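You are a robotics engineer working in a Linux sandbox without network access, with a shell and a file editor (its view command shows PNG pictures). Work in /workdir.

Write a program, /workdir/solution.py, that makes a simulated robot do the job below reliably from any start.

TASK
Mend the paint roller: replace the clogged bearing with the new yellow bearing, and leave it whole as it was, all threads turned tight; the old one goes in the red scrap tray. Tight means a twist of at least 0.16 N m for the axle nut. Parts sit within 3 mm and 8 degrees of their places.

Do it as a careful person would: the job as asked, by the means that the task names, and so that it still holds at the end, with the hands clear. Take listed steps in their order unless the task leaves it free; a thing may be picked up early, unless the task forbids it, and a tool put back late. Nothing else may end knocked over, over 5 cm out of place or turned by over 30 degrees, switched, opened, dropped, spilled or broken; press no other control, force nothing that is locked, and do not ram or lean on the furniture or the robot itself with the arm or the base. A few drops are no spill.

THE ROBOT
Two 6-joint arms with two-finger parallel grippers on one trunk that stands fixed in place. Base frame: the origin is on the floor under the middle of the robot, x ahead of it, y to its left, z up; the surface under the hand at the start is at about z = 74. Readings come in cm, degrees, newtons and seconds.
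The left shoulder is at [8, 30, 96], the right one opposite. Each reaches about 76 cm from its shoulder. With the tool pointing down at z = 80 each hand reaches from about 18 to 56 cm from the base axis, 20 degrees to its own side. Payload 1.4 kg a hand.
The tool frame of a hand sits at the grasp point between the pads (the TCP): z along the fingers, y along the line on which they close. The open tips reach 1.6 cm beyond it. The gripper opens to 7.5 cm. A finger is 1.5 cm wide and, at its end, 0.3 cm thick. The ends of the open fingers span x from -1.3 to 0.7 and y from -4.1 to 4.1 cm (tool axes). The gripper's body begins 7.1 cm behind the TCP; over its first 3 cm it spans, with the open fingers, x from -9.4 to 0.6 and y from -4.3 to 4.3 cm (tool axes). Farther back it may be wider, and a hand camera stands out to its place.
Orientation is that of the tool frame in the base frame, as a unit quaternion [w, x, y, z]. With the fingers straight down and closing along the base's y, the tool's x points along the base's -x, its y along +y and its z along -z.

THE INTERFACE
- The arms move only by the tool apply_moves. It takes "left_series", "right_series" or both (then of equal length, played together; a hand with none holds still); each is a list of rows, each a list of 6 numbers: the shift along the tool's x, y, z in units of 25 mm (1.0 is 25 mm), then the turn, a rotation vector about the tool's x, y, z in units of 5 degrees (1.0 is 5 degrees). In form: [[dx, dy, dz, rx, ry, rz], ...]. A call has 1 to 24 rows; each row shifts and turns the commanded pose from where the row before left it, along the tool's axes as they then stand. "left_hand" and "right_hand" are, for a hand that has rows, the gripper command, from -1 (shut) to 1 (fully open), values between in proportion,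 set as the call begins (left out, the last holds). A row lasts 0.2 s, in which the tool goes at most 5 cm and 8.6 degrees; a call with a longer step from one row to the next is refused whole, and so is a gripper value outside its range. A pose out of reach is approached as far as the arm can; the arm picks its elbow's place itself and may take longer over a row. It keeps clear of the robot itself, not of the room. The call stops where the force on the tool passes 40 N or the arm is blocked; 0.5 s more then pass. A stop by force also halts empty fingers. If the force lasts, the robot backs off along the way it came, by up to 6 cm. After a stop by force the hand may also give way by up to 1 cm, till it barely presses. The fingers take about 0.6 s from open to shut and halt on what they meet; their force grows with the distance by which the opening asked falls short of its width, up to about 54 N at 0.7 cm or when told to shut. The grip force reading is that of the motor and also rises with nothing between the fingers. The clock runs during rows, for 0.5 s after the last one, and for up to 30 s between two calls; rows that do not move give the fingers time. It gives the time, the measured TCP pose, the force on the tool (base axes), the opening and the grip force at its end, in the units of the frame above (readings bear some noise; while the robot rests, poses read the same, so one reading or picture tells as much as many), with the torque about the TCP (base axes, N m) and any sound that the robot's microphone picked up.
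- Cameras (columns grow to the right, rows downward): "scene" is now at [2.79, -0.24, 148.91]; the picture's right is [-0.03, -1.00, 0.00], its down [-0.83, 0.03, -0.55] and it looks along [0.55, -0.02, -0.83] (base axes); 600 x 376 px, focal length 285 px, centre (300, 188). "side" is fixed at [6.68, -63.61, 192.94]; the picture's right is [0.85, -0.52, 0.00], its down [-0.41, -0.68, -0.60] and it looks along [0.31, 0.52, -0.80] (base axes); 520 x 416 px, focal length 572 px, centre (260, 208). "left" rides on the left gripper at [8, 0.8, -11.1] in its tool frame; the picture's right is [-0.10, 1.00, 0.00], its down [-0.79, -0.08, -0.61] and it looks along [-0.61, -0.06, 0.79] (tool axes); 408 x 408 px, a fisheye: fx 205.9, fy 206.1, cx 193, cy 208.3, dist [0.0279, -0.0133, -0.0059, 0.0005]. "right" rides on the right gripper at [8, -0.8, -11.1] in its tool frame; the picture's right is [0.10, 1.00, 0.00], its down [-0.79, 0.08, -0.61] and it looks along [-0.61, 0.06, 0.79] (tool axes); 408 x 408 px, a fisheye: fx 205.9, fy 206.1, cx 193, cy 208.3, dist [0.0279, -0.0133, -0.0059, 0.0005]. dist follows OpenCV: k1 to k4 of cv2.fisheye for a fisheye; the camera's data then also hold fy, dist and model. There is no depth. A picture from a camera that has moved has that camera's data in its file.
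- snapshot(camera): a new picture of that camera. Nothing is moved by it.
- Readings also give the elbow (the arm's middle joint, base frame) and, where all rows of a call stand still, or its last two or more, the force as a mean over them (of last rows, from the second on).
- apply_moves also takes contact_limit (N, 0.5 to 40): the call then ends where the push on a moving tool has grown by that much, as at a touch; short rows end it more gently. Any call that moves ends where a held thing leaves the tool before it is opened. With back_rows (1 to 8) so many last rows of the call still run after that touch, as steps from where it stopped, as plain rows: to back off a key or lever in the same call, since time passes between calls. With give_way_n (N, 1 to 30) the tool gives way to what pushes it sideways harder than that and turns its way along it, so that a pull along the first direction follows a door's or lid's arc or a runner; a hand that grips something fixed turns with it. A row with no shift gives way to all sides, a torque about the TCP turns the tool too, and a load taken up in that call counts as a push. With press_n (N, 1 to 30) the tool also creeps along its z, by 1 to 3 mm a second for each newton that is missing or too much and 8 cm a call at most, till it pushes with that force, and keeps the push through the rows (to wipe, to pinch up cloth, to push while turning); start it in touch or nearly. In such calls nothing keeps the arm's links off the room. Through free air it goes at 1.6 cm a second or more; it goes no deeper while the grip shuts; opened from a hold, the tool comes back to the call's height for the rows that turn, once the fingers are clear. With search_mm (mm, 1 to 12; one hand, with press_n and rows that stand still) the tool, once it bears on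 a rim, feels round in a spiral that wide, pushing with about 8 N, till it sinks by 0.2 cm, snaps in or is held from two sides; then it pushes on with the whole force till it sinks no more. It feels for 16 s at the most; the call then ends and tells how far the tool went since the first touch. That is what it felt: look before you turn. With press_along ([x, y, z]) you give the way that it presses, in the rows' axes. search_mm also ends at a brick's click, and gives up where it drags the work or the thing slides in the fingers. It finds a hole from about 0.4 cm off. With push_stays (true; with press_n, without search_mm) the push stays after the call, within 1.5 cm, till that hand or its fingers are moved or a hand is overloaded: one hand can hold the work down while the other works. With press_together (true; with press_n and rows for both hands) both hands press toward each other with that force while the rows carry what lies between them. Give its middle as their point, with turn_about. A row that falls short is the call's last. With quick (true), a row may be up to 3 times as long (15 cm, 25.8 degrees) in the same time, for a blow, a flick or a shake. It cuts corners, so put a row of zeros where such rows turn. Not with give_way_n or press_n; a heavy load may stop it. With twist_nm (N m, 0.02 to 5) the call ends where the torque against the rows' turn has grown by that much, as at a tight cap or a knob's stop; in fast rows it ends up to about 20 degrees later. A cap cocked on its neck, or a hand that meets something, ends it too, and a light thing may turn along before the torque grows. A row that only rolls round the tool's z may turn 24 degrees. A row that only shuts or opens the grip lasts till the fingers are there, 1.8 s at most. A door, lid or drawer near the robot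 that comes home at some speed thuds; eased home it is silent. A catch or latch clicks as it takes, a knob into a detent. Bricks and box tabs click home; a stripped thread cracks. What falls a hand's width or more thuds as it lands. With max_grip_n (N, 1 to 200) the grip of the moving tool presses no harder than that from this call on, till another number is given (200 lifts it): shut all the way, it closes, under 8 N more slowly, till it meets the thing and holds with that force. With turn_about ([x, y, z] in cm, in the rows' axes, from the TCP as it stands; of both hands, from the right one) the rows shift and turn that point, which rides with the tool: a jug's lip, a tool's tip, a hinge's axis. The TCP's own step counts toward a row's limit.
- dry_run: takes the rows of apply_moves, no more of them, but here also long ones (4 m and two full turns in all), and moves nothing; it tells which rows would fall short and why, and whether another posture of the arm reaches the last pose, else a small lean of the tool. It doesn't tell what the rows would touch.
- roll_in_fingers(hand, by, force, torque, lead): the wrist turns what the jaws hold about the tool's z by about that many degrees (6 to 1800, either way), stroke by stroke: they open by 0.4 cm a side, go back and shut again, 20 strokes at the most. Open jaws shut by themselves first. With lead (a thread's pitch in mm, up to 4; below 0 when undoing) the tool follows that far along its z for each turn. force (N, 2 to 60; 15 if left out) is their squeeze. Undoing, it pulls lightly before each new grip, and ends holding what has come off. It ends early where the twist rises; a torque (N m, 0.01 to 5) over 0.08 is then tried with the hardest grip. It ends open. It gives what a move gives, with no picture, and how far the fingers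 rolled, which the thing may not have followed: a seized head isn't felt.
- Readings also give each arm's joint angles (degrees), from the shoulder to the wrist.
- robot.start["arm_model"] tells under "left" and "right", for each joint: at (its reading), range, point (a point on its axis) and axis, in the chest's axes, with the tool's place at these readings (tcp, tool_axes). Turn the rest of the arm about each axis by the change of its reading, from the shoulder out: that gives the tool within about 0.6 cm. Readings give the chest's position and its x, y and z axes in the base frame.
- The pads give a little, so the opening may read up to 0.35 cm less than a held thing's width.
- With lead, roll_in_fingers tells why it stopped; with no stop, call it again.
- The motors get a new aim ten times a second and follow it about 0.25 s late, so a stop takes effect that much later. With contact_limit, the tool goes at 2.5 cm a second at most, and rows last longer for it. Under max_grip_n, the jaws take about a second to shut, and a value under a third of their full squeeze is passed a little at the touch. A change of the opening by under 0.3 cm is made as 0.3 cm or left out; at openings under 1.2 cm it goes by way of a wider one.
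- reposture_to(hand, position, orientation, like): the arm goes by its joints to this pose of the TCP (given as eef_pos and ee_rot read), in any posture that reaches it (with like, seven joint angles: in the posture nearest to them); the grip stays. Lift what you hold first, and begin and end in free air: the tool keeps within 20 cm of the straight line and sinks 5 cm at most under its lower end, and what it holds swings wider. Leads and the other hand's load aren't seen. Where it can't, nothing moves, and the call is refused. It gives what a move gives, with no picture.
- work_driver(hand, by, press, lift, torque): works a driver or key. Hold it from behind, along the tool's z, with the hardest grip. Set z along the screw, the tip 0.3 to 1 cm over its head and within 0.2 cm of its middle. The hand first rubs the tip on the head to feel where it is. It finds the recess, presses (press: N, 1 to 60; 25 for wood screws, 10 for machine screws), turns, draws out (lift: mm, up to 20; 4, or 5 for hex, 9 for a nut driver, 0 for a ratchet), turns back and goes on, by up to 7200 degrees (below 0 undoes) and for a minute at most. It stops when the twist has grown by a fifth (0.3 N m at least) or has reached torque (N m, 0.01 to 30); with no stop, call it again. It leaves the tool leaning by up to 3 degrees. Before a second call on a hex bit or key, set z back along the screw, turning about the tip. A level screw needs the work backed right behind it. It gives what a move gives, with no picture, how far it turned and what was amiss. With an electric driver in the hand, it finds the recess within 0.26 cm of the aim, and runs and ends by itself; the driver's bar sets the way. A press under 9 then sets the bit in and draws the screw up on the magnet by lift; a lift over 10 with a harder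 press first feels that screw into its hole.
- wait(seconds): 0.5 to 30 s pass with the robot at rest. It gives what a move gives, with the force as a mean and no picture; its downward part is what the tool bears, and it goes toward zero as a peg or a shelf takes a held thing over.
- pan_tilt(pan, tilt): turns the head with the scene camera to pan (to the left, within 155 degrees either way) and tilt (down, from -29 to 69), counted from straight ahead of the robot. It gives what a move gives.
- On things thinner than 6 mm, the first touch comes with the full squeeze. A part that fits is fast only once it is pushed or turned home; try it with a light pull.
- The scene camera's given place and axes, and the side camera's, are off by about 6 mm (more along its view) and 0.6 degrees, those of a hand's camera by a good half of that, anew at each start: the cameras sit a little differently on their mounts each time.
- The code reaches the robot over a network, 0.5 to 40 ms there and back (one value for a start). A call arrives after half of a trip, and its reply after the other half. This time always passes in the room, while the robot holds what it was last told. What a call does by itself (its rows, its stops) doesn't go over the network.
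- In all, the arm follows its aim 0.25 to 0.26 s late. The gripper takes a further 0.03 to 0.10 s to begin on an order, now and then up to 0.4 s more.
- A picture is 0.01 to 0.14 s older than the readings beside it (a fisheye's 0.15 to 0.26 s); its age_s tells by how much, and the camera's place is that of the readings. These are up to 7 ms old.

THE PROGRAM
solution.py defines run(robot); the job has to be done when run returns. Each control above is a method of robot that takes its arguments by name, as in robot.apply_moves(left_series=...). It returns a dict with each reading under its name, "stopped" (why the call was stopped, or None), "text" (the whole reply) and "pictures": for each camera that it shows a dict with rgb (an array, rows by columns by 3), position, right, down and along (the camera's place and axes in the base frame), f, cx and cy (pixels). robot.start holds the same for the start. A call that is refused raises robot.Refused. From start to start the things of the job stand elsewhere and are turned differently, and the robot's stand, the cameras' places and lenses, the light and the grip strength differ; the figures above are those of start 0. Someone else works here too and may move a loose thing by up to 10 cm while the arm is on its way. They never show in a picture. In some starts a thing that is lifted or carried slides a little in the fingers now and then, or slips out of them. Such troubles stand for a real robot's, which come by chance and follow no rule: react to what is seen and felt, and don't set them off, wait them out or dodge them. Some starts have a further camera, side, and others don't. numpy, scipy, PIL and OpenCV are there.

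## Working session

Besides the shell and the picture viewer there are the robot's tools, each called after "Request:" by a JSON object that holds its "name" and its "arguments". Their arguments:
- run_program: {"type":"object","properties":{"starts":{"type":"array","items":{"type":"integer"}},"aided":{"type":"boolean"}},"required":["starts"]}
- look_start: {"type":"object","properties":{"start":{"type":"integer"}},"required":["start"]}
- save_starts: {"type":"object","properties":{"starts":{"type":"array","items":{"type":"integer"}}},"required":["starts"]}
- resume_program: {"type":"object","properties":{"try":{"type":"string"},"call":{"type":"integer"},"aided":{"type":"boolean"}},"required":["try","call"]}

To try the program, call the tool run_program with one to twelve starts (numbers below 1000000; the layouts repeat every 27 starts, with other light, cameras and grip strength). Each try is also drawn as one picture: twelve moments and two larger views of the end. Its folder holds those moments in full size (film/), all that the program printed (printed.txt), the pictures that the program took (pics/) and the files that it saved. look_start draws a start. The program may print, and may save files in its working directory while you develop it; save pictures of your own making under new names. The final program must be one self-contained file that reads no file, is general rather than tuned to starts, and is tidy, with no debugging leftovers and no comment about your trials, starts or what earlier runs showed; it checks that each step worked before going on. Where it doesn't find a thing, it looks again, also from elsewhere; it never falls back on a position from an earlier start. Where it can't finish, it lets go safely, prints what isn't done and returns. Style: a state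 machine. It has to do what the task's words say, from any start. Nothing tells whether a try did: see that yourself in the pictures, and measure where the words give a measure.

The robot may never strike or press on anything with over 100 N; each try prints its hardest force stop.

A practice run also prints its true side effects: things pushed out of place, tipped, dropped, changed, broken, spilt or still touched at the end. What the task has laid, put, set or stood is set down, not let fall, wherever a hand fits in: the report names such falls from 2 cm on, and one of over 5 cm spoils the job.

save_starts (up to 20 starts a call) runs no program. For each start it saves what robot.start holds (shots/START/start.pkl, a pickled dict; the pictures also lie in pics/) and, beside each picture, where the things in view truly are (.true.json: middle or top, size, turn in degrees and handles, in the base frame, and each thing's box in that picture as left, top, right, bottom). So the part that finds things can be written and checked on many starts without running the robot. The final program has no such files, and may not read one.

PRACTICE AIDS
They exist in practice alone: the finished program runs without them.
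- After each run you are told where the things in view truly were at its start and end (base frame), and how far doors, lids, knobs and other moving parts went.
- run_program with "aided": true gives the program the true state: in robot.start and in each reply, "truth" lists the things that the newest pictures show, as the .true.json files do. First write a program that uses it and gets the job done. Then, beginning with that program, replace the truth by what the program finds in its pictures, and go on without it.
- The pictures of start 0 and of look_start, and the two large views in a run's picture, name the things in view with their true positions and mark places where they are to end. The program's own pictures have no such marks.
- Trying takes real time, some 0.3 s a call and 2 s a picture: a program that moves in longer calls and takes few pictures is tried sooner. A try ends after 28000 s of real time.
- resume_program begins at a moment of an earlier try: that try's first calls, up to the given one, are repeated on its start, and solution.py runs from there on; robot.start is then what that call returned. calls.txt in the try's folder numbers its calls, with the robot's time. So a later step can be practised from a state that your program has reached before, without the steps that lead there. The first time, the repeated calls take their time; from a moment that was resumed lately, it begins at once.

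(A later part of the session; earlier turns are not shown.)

```bash
cd /workdir && cat src/b_board.py && cat dev/calls.py && cat dev/mont.py
```

```text
# ---------------------------------------------------------------- the board and the fingers in a picture
# Work frame: the origin is on the board's top under the axle, x points along the handle, z up.

BOARD = (-8.0, 26.0, -57.0, 5.0)
PLATE = (-3.48, 19.05, -3.98, 3.98)
BOARD_EDGE_Z = (-0.37, 0.0)        # the height of the outline where a side faces the camera, and where not
PLATE_EDGE_Z = (0.54, 0.8)
HANDLE = ((7.0, 0.0, 9.0), (19.0, 0.0, 9.0), 1.8)
ROLLER = ((0.0, 0.0, 4.5), (0.0, 0.0, 13.5), 3.2)

# A finger's outline in the tool frame, y counted outward from its pad.
FINGER_BACK = np.array([[-0.77, 0, 0.95], [-1.67, 0, -0.1], [-2.32, 0, -1.15], [-3.07, 0, -2.35]])
FINGER_FRONT = np.array([[0.86, 0.165, 0.75], [0.86, 0.45, -1.05], [0.86, 0.786, -2.15],
                         [0.86, 1.476, -3.75], [0.86, 2.016, -5.05]])


def board_edges(eye):
    """Points on the outlines of board and base plate, their outward normals, and +1 where wood is inside."""
    points, normals, signs = [], [], []
    for (x0, x1, y0, y1), heights, step, sign in ((BOARD, BOARD_EDGE_Z, 0.7, 1), (PLATE, PLATE_EDGE_Z, 0.4, -1)):
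        corners = np.array([(x0, y0), (x1, y0), (x1, y1), (x0, y1), (x0, y0)])
        for a, b in zip(corners[:-1], corners[1:]):
            outward = unit([b[1] - a[1], a[0] - b[0], 0])
            z = heights[0] if (eye[:2] - a) @ outward[:2] > 0 else heights[1]
            edge = line_points((*a, z), (*b, z), int(np.linalg.norm(b - a) / step))[1:-1]
            points.append(edge)
            normals.append(np.tile(outward, (len(edge), 1)))
            signs.append(np.full(len(edge), sign))
    return np.vstack(points), np.vstack(normals), np.concatenate(signs)


def board_edges_in(view, pose, rods):
    points, outward, signs = board_edges(pose.p)
    seen = view.shows(view.project(points, pose))
    for rod in rods:
        seen &= ~behind_rod(points, pose.p, *rod)
    points, outward = points[seen], outward[seen]
    return (points, signs[seen], *view.across(points, np.cross(outward, UP), outward, pose))


def woodiness(view):
    warmth = (view.rgb[..., 0] - view.rgb[..., 2]) / (view.rgb.sum(2) + 30)
    return blur(np.clip(warmth, 0.03, 0.15), 1.2)


def fit_camera(view, guess, spread, rods):
    """Fits a camera's pose in the work frame to the board's edges, from a guess with that covariance.

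    Returns the step from the guess, the information on it, and the share of the edges that agree.
    """
    warmth = blur(view.rgb[..., 0] - view.rgb[..., 2], 0.7)
    prior = np.linalg.inv(spread)
    step = np.zeros(6)
    points, signs, pixels, normals = board_edges_in(view, guess, rods)
    if len(points) < 30:
        return step, np.zeros((6, 6)), 0.0
    J = derivative(lambda d: view.project(points, guess.nudged(d)), 6)
    A = np.einsum("pi,pij->pj", normals, J)
    if np.sqrt(np.einsum("pi,ij,pj->p", A, spread, A).mean()) > 1.5:
        wood, rng = woodiness(view), np.random.default_rng(0)
        for width in (1.3, 0.4):
            trials = step + rng.multivariate_normal(np.zeros(6), spread * width ** 2, 3000)
            moved = pixels[::2] + np.einsum("pij,tj->tpi", J[::2], trials)
            contrast = view.look_up(wood, moved - 3 * normals[::2]) - view.look_up(wood, moved + 3 * normals[::2])
            step = trials[(contrast * signs[::2]).sum(1).argmax()]
    for reach, scale in ((6, 2.5), (4, 1.5), (3, 0.8), (2, 0.4), (2, 0.3)):
        points, signs, pixels, normals = board_edges_in(view, guess.nudged(step), rods)
        offsets, found = steepest_drop(warmth, pixels, normals, reach, 12, signs)
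        J = derivative(lambda d: view.project(points, guess.nudged(step + d)), 6)
        A = np.einsum("pi,pij->pj", normals, J)
        more, information, rest = robust_step(A[found], offsets[found], scale, prior, step, 3.0)
        step = step + more
    return step, information, (np.abs(rest) < 0.7).sum() / max(len(points), 30)


def fit_mount(view, given, width):
    """The camera's true pose in the tool frame, from the outline of the open fingers, and the share that agrees."""
    points, tangents, outward = [], [], []
    for side in (-1, 1):
        for outline, out in ((FINGER_BACK, -side), (FINGER_FRONT, side)):
            corners = (outline + [0, width / 2, 0]) * [1, side, 1]
            for a, b in zip(corners[:-1], corners[1:]):
                points.append(line_points(a, b, 6))
                tangents.append(np.tile(unit(b - a), (6, 1)))
                outward.append(np.tile([0.0, out, 0.0], (6, 1)))
    points, tangents, outward = np.vstack(points), np.vstack(tangents), np.vstack(outward)
    darkness = -blur(np.minimum(view.rgb.mean(2), 110), 0.7)
    step = np.zeros(6)
    for reach, scale in ((14, 4), (8, 2), (4, 1), (3, 0.5), (3, 0.5)):
        pixels, normals = view.across(points, tangents, outward, given.nudged(step))
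        offsets, found = steepest_drop(darkness, pixels, normals, reach, 12)
        A = np.einsum("pi,pij->pj", normals, derivative(lambda d: view.project(points, given.nudged(step + d)), 6))
        more, _, rest = robust_step(A[found], offsets[found], scale, np.eye(6), step, 1 / 6)
        step = step + more
    return given.nudged(step), (np.abs(rest) < 0.8).sum() / len(points)


def hand_mask(view, mount, width):
    """The pixels of a hand camera that lie in the lens's circle and are not covered by the gripper."""
    h, w = view.rgb.shape[:2]
    covered = np.zeros((h, w), np.uint8)
    for side in (-1, 1):
        finger = np.vstack([[[0.2, 0, 1.6], [0.8, 0.2, 1.6]], FINGER_FRONT, [[0.86, 2.5, -7.0], [0.86, 0, -7.0], [-6, 0, -6.0]],
                            FINGER_BACK[::-1]])
        outline = view.project((finger + [0, width / 2, 0]) * [1, side, 1], mount)
        cv2.fillConvexPoly(covered, cv2.convexHull(np.round(outline).astype(np.int32)), 1)
    rail = view.project(line_points((0.8, -7, -6.6), (0.8, 7, -6.6), 15), mount)
    body = np.vstack([rail, [[rail[-1, 0] - 40, h], [rail[0, 0] + 40, h]]])
    cv2.fillPoly(covered, [np.round(body).astype(np.int32)], 1)
    rows, columns = np.mgrid[:h, :w]
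    in_circle = np.hypot(columns - view.centre[0], rows - view.centre[1]) < 1.04 * view.focal[0]
    in_circle &= (np.minimum(rows, h - 1 - rows) > 3) & (np.minimum(columns, w - 1 - columns) > 3)
    return in_circle & (cv2.dilate(covered, np.ones((5, 5), np.uint8)) == 0)
import sys,pickle
for f in ('a_geom',): exec(open(f'/workdir/src/{f}.py').read())
np.set_printoptions(precision=2, suppress=True, linewidth=220)
L=pickle.load(open(sys.argv[1]+'/log.pkl','rb')); a,b=int(sys.argv[2]),int(sys.argv[3]); h=sys.argv[4] if len(sys.argv)>4 else 'left'
def rp(r):
    w,x,y,z=r[h+'_ee_rot']; return Pose(r[h+'_eef_pos'],Rotation.from_quat([x,y,z,w]).as_matrix())
n=0; C=rp(L['start'])
for x in L['log']:
    if x[0]!='call': continue
    n+=1
    _,name,k,r=x
    s=k.get(h+'_series')
    for row in s or []: C=C@Pose(np.array(row[:3])*2.5,turn(np.array(row[3:])*5))
    if not a<=n<=b or name in('snapshot','wait','pan_tilt'): continue
    print(n,(len(s),round(float(np.abs(s).sum()),1),k.get(h+'_hand')) if s else (name,k),r['clock'],r[h+'_eef_pos'],'cmd-read',rp(r).step_to(C),'F',r[h+'_wrist_force'],r[h+'_width'],r['stopped'] or '', [l for l in r['text'].split('\n')[1:] if not l.startswith(('left','right','chest','head'))] or '')
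import sys
from PIL import Image, ImageDraw
# usage: mont.py out scale cols [crop=l,t,r,b] files...
out=sys.argv[1]; sc=float(sys.argv[2]); cols=int(sys.argv[3]); fs=sys.argv[4:]
crop=None
ims=[]
for f in fs:
    if f.startswith('crop='):
        crop=tuple(map(int,f[5:].split(','))) if f[5:] else None; continue
    im=Image.open(f).convert('RGB')
    if crop: im=im.crop(crop)
    im=im.resize((int(im.width*sc),int(im.height*sc)),Image.BICUBIC)
    ImageDraw.Draw(im).text((3,3),f.split('/')[-1],fill=(0,255,0))
    ims.append(im)
w=max(i.width for i in ims); h=max(i.height for i in ims)
W=Image.new('RGB',(w*min(cols,len(ims)),h*((len(ims)+cols-1)//cols)))
for k,i in enumerate(ims): W.paste(i,((k%cols)*w,(k//cols)*h))
W.save(out)
```

```bash
cd /workdir && ls runs runs/008* | head -40; cat runs/008*/out.txt | cut -c1-220 | head -120
```

```text
runs:
003_start3
004_start10
004_start3
005_start10
006_start10
007_start10
008_start10

runs/008_start10:
calls.txt
film
film.png
log.pkl
out.txt
pics
printed.txt
solution.py
mount True [ 0.13  0.22 -0.41  0.16  0.2  -0.05]
state 0.9318181818181818 [ 0.34 -0.36  0.16  0.54  1.09 -0.5 ]
   servo 10 [-0.05 -0.01  0.05 -0.01  0.05  0.01] seen [-0.09 -0.06  0.11  0.12  0.1  -0.24] 0.94
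   servo 2 [ 0.04 -0.   -0.03  0.1   0.05  0.28] seen [-0.02 -0.07  0.02  0.06  0.02  0.04] 0.94
   servo 0 [-0.   -0.03  0.02  0.07  0.09  0.06] seen [-0.03 -0.06  0.01  0.05  0.03  0.07] 0.96
0 rise [-0.17 -0.03  0.07] [ 0.03  0.2  16.22] F [-5.2, 0.3, -8.0] 2.41
      TRUE axle nut [ 0.   0.  14.8] [2.7, 2.7, 1.5] yaw 40.0 tilt 0 [14.1 15.6]
1 rise [-0.11  0.02  0.06] [-0.11 -0.05 16.36] F [-3.2, 0.0, -5.4] 2.56
      TRUE axle nut [ 0.   0.  14.9] [2.7, 2.7, 1.5] yaw -172.0 tilt 0 [14.1 15.6]
2 rise [-0.1  -0.06  0.04] [-0.06  0.03 16.53] F [-4.6, 0.6, -7.3] 2.6
      TRUE axle nut [ 0.   0.  14.9] [2.7, 2.7, 1.5] yaw -22.0 tilt 0 [14.2 15.7]
3 rise [-0.11 -0.07  0.06] [-0.09 -0.09 16.4 ] F [-6.6, -0.1, -8.7] 2.45
      TRUE axle nut [ 0.  0. 15.] [2.7, 2.7, 1.5] yaw 131.0 tilt 0 [14.3 15.8]
4 rise [-0.11  0.03  0.08] [-0.12 -0.07 16.5 ] F [-5.7, -0.3, -8.8] 2.55
      TRUE axle nut [ 0.   0.  15.1] [2.7, 2.7, 1.5] yaw -84.0 tilt 0 [14.3 15.8]
5 rise [-0.09 -0.03  0.03] [-0.15 -0.18 16.68] F [-4.1, -0.7, -7.0] 2.6
      TRUE axle nut [ 0.   0.  15.1] [2.7, 2.7, 1.5] yaw 65.0 tilt 0 [14.4 15.9]
6 rise [-0.11  0.02  0.07] [-0.06 -0.04 16.67] F [-6.2, -0.3, -7.0] 2.45
      TRUE axle nut [ 0.   0.1 15.2] [2.7, 2.7, 1.5] yaw -140.0 tilt 0 [14.4 15.9]
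7 rise [-0.09 -0.07  0.13] [ 0.09  0.18 16.38] F [-3.6, 0.2, -3.6] 2.43
      TRUE axle nut [ 0.1  0.1 15.3] [2.7, 2.7, 1.5] yaw -3.0 tilt 0 [14.5 16. ]
8 rise [-0.   -0.07  0.23] [ 0.1   0.   16.78] F [-5.9, 0.9, -9.9] 2.56
      TRUE axle nut [ 0.1  0.1 15.4] [2.7, 2.7, 1.5] yaw 143.0 tilt 1 [14.7 16.2]
9 rise [-0.06 -0.05  0.04] [-0.1  -0.1  17.62] F [-6.9, 0.7, -6.4] 2.43
      TRUE axle nut [ 0.   0.1 15.3] [2.7, 2.7, 1.5] yaw -49.0 tilt 0 [14.6 16.1]
10 rise [-0.08 -0.09  0.05] [ 0.06  0.15 17.43] F [-7.9, 0.2, -7.6] 2.41
      TRUE axle nut [ 0.   0.1 15.4] [2.7, 2.7, 1.5] yaw 86.0 tilt 0 [14.6 16.1]
11 rise [-0.1  -0.14  0.06] [ 0.09  0.21 17.47] F [-4.3, 1.3, -6.0] 2.53
      TRUE axle nut [ 0.   0.1 15.4] [2.7, 2.7, 1.5] yaw -132.0 tilt 0 [14.7 16.2]
12 rise [-0.04 -0.03  0.06] [ 0.1   0.25 17.8 ] F [-6.7, 0.9, -4.6] 2.58
      TRUE axle nut [ 0.   0.1 15.5] [2.7, 2.7, 1.5] yaw 14.0 tilt 0 [14.7 16.2]
13 rise [ 0.28 -0.13  0.46] [ 0.48 -0.27 18.41] F [-0.9, 0.2, -2.0] 0.0
      TRUE axle nut [ 0.   0.1 15.5] [2.7, 2.7, 1.5] yaw 15.0 tilt 0 [14.7 16.2]
[285]  p [ 0.72 -0.3  19.06] zaxis [0.012, -0.002, -1.0] lag [-0.51 -1.59  2.69 -1.24 -0.04 -0.04] F [-1.6, -0.1, -2.3] T [-0.01, -0.01, -0.05] w 0.0 0.1
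      TRUE black end bearing [ 0.   0.1 13.4] [4.7, 4.7, 1.1] yaw -90.0 tilt 0 [12.9 14. ]
      TRUE axle nut [ 0.   0.1 15.5] [2.7, 2.7, 1.5] yaw 15.0 tilt 0 [14.7 16.2]
[288]  p [ 0.66 -0.19 19.47] zaxis [0.009, -0.001, -1.0] lag [-0.4  -1.64  2.32 -1.04  0.01 -0.33] F [-2.1, 0.9, -1.8] T [-0.01, -0.06, 0.03] w 0.0 0.1
      TRUE black end bearing [ 0.   0.1 13.4] [4.7, 4.7, 1.1] yaw -90.0 tilt 0 [12.9 14. ]
      TRUE axle nut [ 0.   0.1 15.5] [2.7, 2.7, 1.5] yaw 15.0 tilt 0 [14.7 16.2]
[291]  p [ 0.72 -0.21 20.33] zaxis [0.011, -0.002, -1.0] lag [-0.36 -1.77  2.63 -1.08  0.03 -0.56] F [-1.4, -1.0, -1.7] T [0.02, -0.04, -0.02] w 0.0 0.1
      TRUE black end bearing [ 0.   0.1 13.4] [4.7, 4.7, 1.1] yaw -90.0 tilt 0 [12.9 14. ]
      TRUE axle nut [ 0.   0.1 15.5] [2.7, 2.7, 1.5] yaw 15.0 tilt 0 [14.7 16.2]
      TRUE axle nut [ 0.   0.1 15.5] [2.7, 2.7, 1.5] yaw 15.0 tilt 0 [14.7 16.2]
   servo 10 [-0.54  0.27 -0.78  0.18  0.36  0.14] seen [-0.56  0.15 -0.78  0.11  0.33 -0.06] 0.76
      TRUE axle nut [ 0.   0.1 15.5] [2.7, 2.7, 1.5] yaw 15.0 tilt 0 [14.7 16.2]
[311]  p [ -1.46 -10.26   3.17] zaxis [0.007, -0.003, -1.0] lag [ 0.2  -0.14  2.69 -2.31 -0.36  0.03] F [-2.4, 1.8, 1.3] T [0.01, 0.04, 0.03] w 0.0 0.1
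[312]  p [ -1.38 -10.32   2.69] zaxis [0.011, -0.004, -1.0] lag [ 0.14  0.32  2.5  -1.64 -0.41  0.06] F [-0.1, 0.5, 1.5] T [0.0, 0.02, -0.02] w 0.0 0.1
[313]  p [ -1.66 -10.19   2.08] zaxis [-0.002, -0.002, -1.0] lag [ 0.16  0.14  2.32 -1.68 -0.24  0.14] F [-3.1, 2.7, 1.5] T [0.02, 0.0, -0.01] w 0.0 0.1
[314]  p [ -1.7  -10.14   1.93] zaxis [-0.004, 0.0, -1.0] lag [ 0.2   0.1   2.36 -1.92 -0.15  0.17] F [-0.9, 1.2, 2.2] T [0.02, -0.01, 0.0] w 0.0 0.1
      TRUE axle nut [ 0.   0.1 15.5] [2.7, 2.7, 1.5] yaw 15.0 tilt 0 [14.7 16.2]
      TRUE axle nut [ 0.   0.1 15.5] [2.7, 2.7, 1.5] yaw 15.0 tilt 0 [14.7 16.2]
```

```bash
cd /workdir && python3 dev/calls.py runs/008_start10 160 200 | cut -c1-200; echo; python3 dev/calls.py runs/008_start10 278 316 | cut -c1-200
```

```text
160 (3, 2.3, None) 220.3 [43.36, 23.11, 91.38] cmd-read [-0.46 -0.28  0.16 -0.34 -0.89 -0.77] F [1.9, -1.1, 0.4] 3.65  
161 (1, 0.6, None) 221.1 [43.37, 22.87, 91.89] cmd-read [-0.36 -0.22  0.14 -0.3  -1.09 -0.61] F [4.8, -1.5, 0.2] 3.65  
162 (1, 0.1, None) 221.9 [43.33, 22.81, 91.84] cmd-read [-0.36 -0.13  0.14 -0.24 -1.18 -0.33] F [3.1, 0.3, -1.3] 3.65  
163 (1, 0.2, None) 222.7 [43.35, 22.86, 91.97] cmd-read [-0.36 -0.1   0.12 -0.04 -0.91 -0.24] F [-0.1, 0.2, -1.1] 3.65  
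164 (1, 0.3, None) 223.4 [43.31, 22.9, 91.76] cmd-read [-0.38 -0.05  0.09  0.17 -0.81 -0.2 ] F [5.0, -1.5, 0.1] 3.65  
165 (1, 0.5, None) 224.1 [43.16, 22.94, 91.65] cmd-read [-0.45  0.04 -0.1   0.28 -0.37 -0.06] F [4.8, -1.8, 1.3] 3.65  
166 (1, 0.4, None) 224.9 [43.1, 22.99, 91.57] cmd-read [-0.55  0.05 -0.37  0.26  0.22  0.05] F [3.0, -0.3, 0.1] 3.65  
167 (1, 0.5, None) 225.6 [43.05, 23.05, 91.53] cmd-read [-0.68  0.04 -0.7   0.3   0.89  0.21] F [-0.3, 0.0, -0.1] 3.65  
168 (1, 0.3, None) 226.3 [42.95, 23.16, 91.42] cmd-read [-0.66 -0.09 -0.9   0.47  1.02  0.02] F [-5.0, 0.9, -0.2] 3.65  
169 (1, 0.1, None) 227.0 [42.94, 23.01, 91.2] cmd-read [-0.63 -0.09 -0.7   0.25  0.69  0.13] F [-1.0, 0.8, 0.0] 3.65  
170 (1, 0.2, None) 227.7 [42.96, 23.02, 91.2] cmd-read [-0.61 -0.1  -0.56  0.1   0.61  0.21] F [0.0, -0.4, 0.2] 3.65  
171 (3, 0.0, -1.0) 229.5 [42.89, 23.04, 91.19] cmd-read [-0.54 -0.12 -0.55  0.19  0.37  0.05] F [-2.8, 1.4, 0.3] 2.6  
172 (1, 0.0, None) 230.2 [42.89, 23.04, 91.19] cmd-read [-0.54 -0.12 -0.55  0.19  0.37  0.05] F [-2.9, 1.8, -0.4] 2.6  
173 (24, 30.5, None) 235.5 [43.21, 23.12, 91.43] cmd-read [-0.14  0.04  0.31 -0.09 -2.    0.95] F [9.5, -1.2, -0.1] 2.56  
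174 (2, 1.2, None) 236.5 [43.2, 23.12, 91.41] cmd-read [-0.13  0.05  0.33 -0.11 -1.6   0.93] F [5.3, -0.4, 0.2] 2.56  
175 (3, 0.8, None) 237.6 [43.2, 23.05, 91.64] cmd-read [ 0.08  0.01  1.33 -0.44 -2.24  0.41] F [-6.7, 0.6, -8.9] 2.56  
178 (2, 0.7, None) 239.6 [43.17, 23.04, 91.45] cmd-read [-0.1   0.04  0.29 -0.64 -1.71  0.46] F [4.2, 0.1, -1.2] 2.56  
179 (3, 0.0, -0.039999999999999925) 240.9 [43.3, 23.04, 91.49] cmd-read [-0.23  0.04  0.25 -0.54 -1.24  0.46] F [3.9, 0.2, 0.4] 3.57  
180 (24, 29.2, None) 246.2 [43.41, 22.79, 91.41] cmd-read [-0.49  0.01  0.16 -0.45 -1.19 -0.69] F [4.9, -1.6, 0.6] 3.57  
181 (3, 2.3, None) 247.4 [43.38, 22.82, 91.37] cmd-read [-0.47 -0.01  0.19 -0.22 -1.1  -0.51] F [4.8, -1.0, 0.6] 3.57  
182 (1, 0.5, None) 248.1 [43.35, 22.81, 91.67] cmd-read [-0.22  0.01  0.38 -0.12 -1.82 -0.5 ] F [0.3, 0.7, -1.0] 3.57  
183 (1, 0.4, None) 248.8 [43.37, 22.89, 91.9] cmd-read [-0.24  0.08  0.48  0.19 -1.73 -0.47] F [2.9, -0.7, -1.4] 3.57  
184 (1, 0.2, None) 249.5 [43.39, 22.9, 92.15] cmd-read [-0.26  0.1   0.41  0.1  -1.83 -0.38] F [6.5, -1.9, 2.1] 3.57  
185 (1, 0.1, None) 250.3 [43.38, 22.91, 92.15] cmd-read [-0.26  0.1   0.46  0.07 -1.89 -0.32] F [4.4, -1.4, 0.1] 3.57  
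186 (1, 0.1, None) 251.0 [43.38, 22.94, 92.21] cmd-read [-0.27  0.08  0.5   0.18 -1.85 -0.33] F [3.7, -0.2, -1.9] 3.57  
187 (1, 0.0, None) 251.7 [43.37, 22.87, 92.29] cmd-read [-0.26  0.14  0.46  0.12 -1.81 -0.33] F [-1.1, 0.6, -1.0] 3.57  
188 (1, 0.0, None) 252.4 [43.38, 22.88, 92.31] cmd-read [-0.27  0.16  0.42  0.14 -1.77 -0.32] F [2.4, 0.9, -1.2] 3.57  
189 (1, 0.0, None) 253.2 [43.39, 22.94, 92.31] cmd-read [-0.27  0.13  0.39  0.15 -1.72 -0.31] F [2.6, -1.1, -0.2] 3.57  
190 (1, 0.1, None) 253.9 [43.4, 22.96, 92.35] cmd-read [-0.3   0.1   0.29  0.26 -1.53 -0.3 ] F [6.2, -1.9, 1.3] 3.57  
191 (1, 0.2, None) 254.6 [43.38, 22.9, 92.31] cmd-read [-0.31  0.13  0.1   0.21 -1.22 -0.23] F [5.8, -1.3, 0.4] 3.57  
192 (3, 0.0, -1.0) 256.3 [42.99, 22.99, 92.32] cmd-read [ 0.08  0.04  0.09 -0.   -2.12 -0.14] F [1.8, -0.6, -0.1] 2.58  
193 (1, 0.0, None) 257.0 [42.99, 22.99, 92.32] cmd-read [ 0.08  0.04  0.09 -0.   -2.12 -0.14] F [1.7, 0.1, -0.4] 2.58  
194 (24, 30.8, None) 262.4 [43.15, 23.04, 92.39] cmd-read [-0.05  0.24 -0.64  0.28 -1.21  1.47] F [4.2, 0.1, 3.3] 2.43  
195 (2, 1.2, None) 263.3 [43.17, 23.03, 92.4] cmd-read [-0.08  0.25 -0.64  0.4  -1.11  1.1 ] F [3.7, 0.2, 3.1] 2.43  
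196 (3, 0.7, None) 264.4 [43.11, 22.98, 92.44] cmd-read [ 0.2   0.27  0.53  0.25 -1.69  0.92] F [-6.4, -0.3, -6.4] 2.43  
199 (2, 0.7, None) 266.4 [43.16, 22.99, 92.39] cmd-read [ 0.01  0.34 -0.71  0.34 -1.14  1.  ] F [3.9, -0.7, 4.5] 2.43  
200 (3, 0.0, -0.039999999999999925) 267.7 [43.46, 22.99, 92.35] cmd-read [-0.29  0.34 -0.67  0.36 -0.32  0.83] F [1.2, 0.0, 1.5] 3.63  

278 (24, 31.0, None) 370.9 [43.41, 23.02, 92.75] cmd-read [-0.27  0.07 -0.76 -0.41 -0.49  0.85] F [-1.8, -0.6, 1.6] 0.0  
279 (2, 1.2, None) 371.9 [43.4, 22.95, 92.75] cmd-read [-0.26  0.14 -0.76 -0.49 -0.78  0.89] F [3.5, 0.0, 3.6] 0.0  
280 (3, 0.9, None) 373.0 [43.69, 22.83, 93.21] cmd-read [-0.35  0.1   0.04 -0.41 -0.58  0.57] F [-2.1, -0.1, -1.6] 0.0  
283 (3, 0.9, None) 375.1 [43.94, 22.83, 93.85] cmd-read [-0.57  0.37 -0.13 -0.11 -0.26  0.46] F [-1.4, -0.4, -1.6] 0.0  
286 (3, 0.7, None) 377.3 [43.85, 22.94, 94.25] cmd-read [-0.51  0.31  0.05  0.   -0.5   0.07] F [-1.5, -0.6, -2.6] 0.0  
289 (3, 0.4, None) 379.5 [43.91, 22.93, 95.12] cmd-read [-0.62  0.32 -0.02  0.02 -0.3  -0.18] F [-1.7, 0.1, -2.6] 0.0  
292 (14, 17.8, None) 383.9 [43.7, 22.86, 94.76] cmd-read [-0.63  0.04  0.11 -0.78 -0.95 -0.65] F [4.1, -0.5, 1.0] 0.0  
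295 (12, 14.7, None) 388.0 [41.4, 12.7, 81.3] cmd-read [-0.76  0.18 -1.2  -0.11  0.77 -0.03] F [-1.1, -0.7, 1.6] 0.0  
298 (3, 1.7, None) 390.2 [41.36, 12.73, 77.93] cmd-read [-0.82  0.37 -1.25 -0.14  0.94  0.58] F [-4.4, 2.6, 0.9] 0.0  
299 (1, 0.2, None) 391.0 [41.34, 12.74, 77.86] cmd-read [-0.83  0.35 -0.97 -0.16  1.08  0.65] F [-0.6, -0.6, 1.4] 0.0  
300 (1, 0.3, None) 391.7 [41.36, 12.78, 77.89] cmd-read [-0.73  0.21 -0.73 -0.3   0.71  0.6 ] F [0.6, -1.0, 0.3] 0.0  
301 (1, 0.4, None) 392.4 [41.34, 12.73, 77.9] cmd-read [-0.57  0.15 -0.37 -0.46  0.17  0.49] F [0.6, -0.5, 0.5] 0.0  
302 (1, 0.4, None) 393.1 [41.4, 12.79, 77.94] cmd-read [-0.46  0.01 -0.02 -0.6  -0.43  0.4 ] F [3.1, -2.0, -2.2] 0.0  
303 (1, 0.4, None) 394.0 [41.47, 12.61, 78.06] cmd-read [-0.4   0.02  0.24 -0.63 -0.65  0.21] F [9.0, -3.8, -2.2] 0.0  
304 (1, 0.2, None) 394.7 [41.45, 12.66, 78.06] cmd-read [-0.29 -0.02  0.25 -0.71 -0.88  0.05] F [0.0, 0.3, -1.3] 0.0  
305 (1, 0.1, None) 395.4 [41.47, 12.65, 78.07] cmd-read [-0.33  0.02  0.25 -0.68 -0.83 -0.19] F [0.2, -1.2, -1.4] 0.0  
306 (1, 0.1, None) 396.1 [41.49, 12.7, 78.1] cmd-read [-0.32 -0.02  0.22 -0.69 -0.88 -0.26] F [1.5, -0.7, -2.2] 0.0  
307 (1, 0.1, None) 396.9 [41.46, 12.61, 78.08] cmd-read [-0.33  0.05  0.23 -0.66 -0.84 -0.08] F [3.8, -1.7, -2.3] 0.0  
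308 (1, 0.1, None) 397.6 [41.47, 12.65, 78.08] cmd-read [-0.3   0.03  0.24 -0.68 -0.88  0.04] F [0.9, -0.4, -2.3] 0.0  
311 (2, 1.0, None) 399.5 [41.49, 12.54, 78.01] cmd-read [-0.73  0.07 -0.9  -0.21  0.4  -0.19] F [-2.4, 1.8, 1.3] 0.0  
312 (2, 0.6, None) 400.5 [41.56, 12.48, 77.53] cmd-read [-1.02  0.24 -1.08  0.11  1.18 -0.07] F [-0.1, 0.5, 1.5] 0.0  
313 (2, 0.3, None) 401.4 [41.28, 12.61, 76.93] cmd-read [-0.84  0.18 -0.9   0.09  0.71  0.04] F [-3.1, 2.7, 1.5] 0.0  
314 (2, 0.1, None) 402.3 [41.23, 12.66, 76.78] cmd-read [-0.77  0.15 -0.91  0.07  0.49 -0.02] F [-0.9, 1.2, 2.2] 0.0  
```

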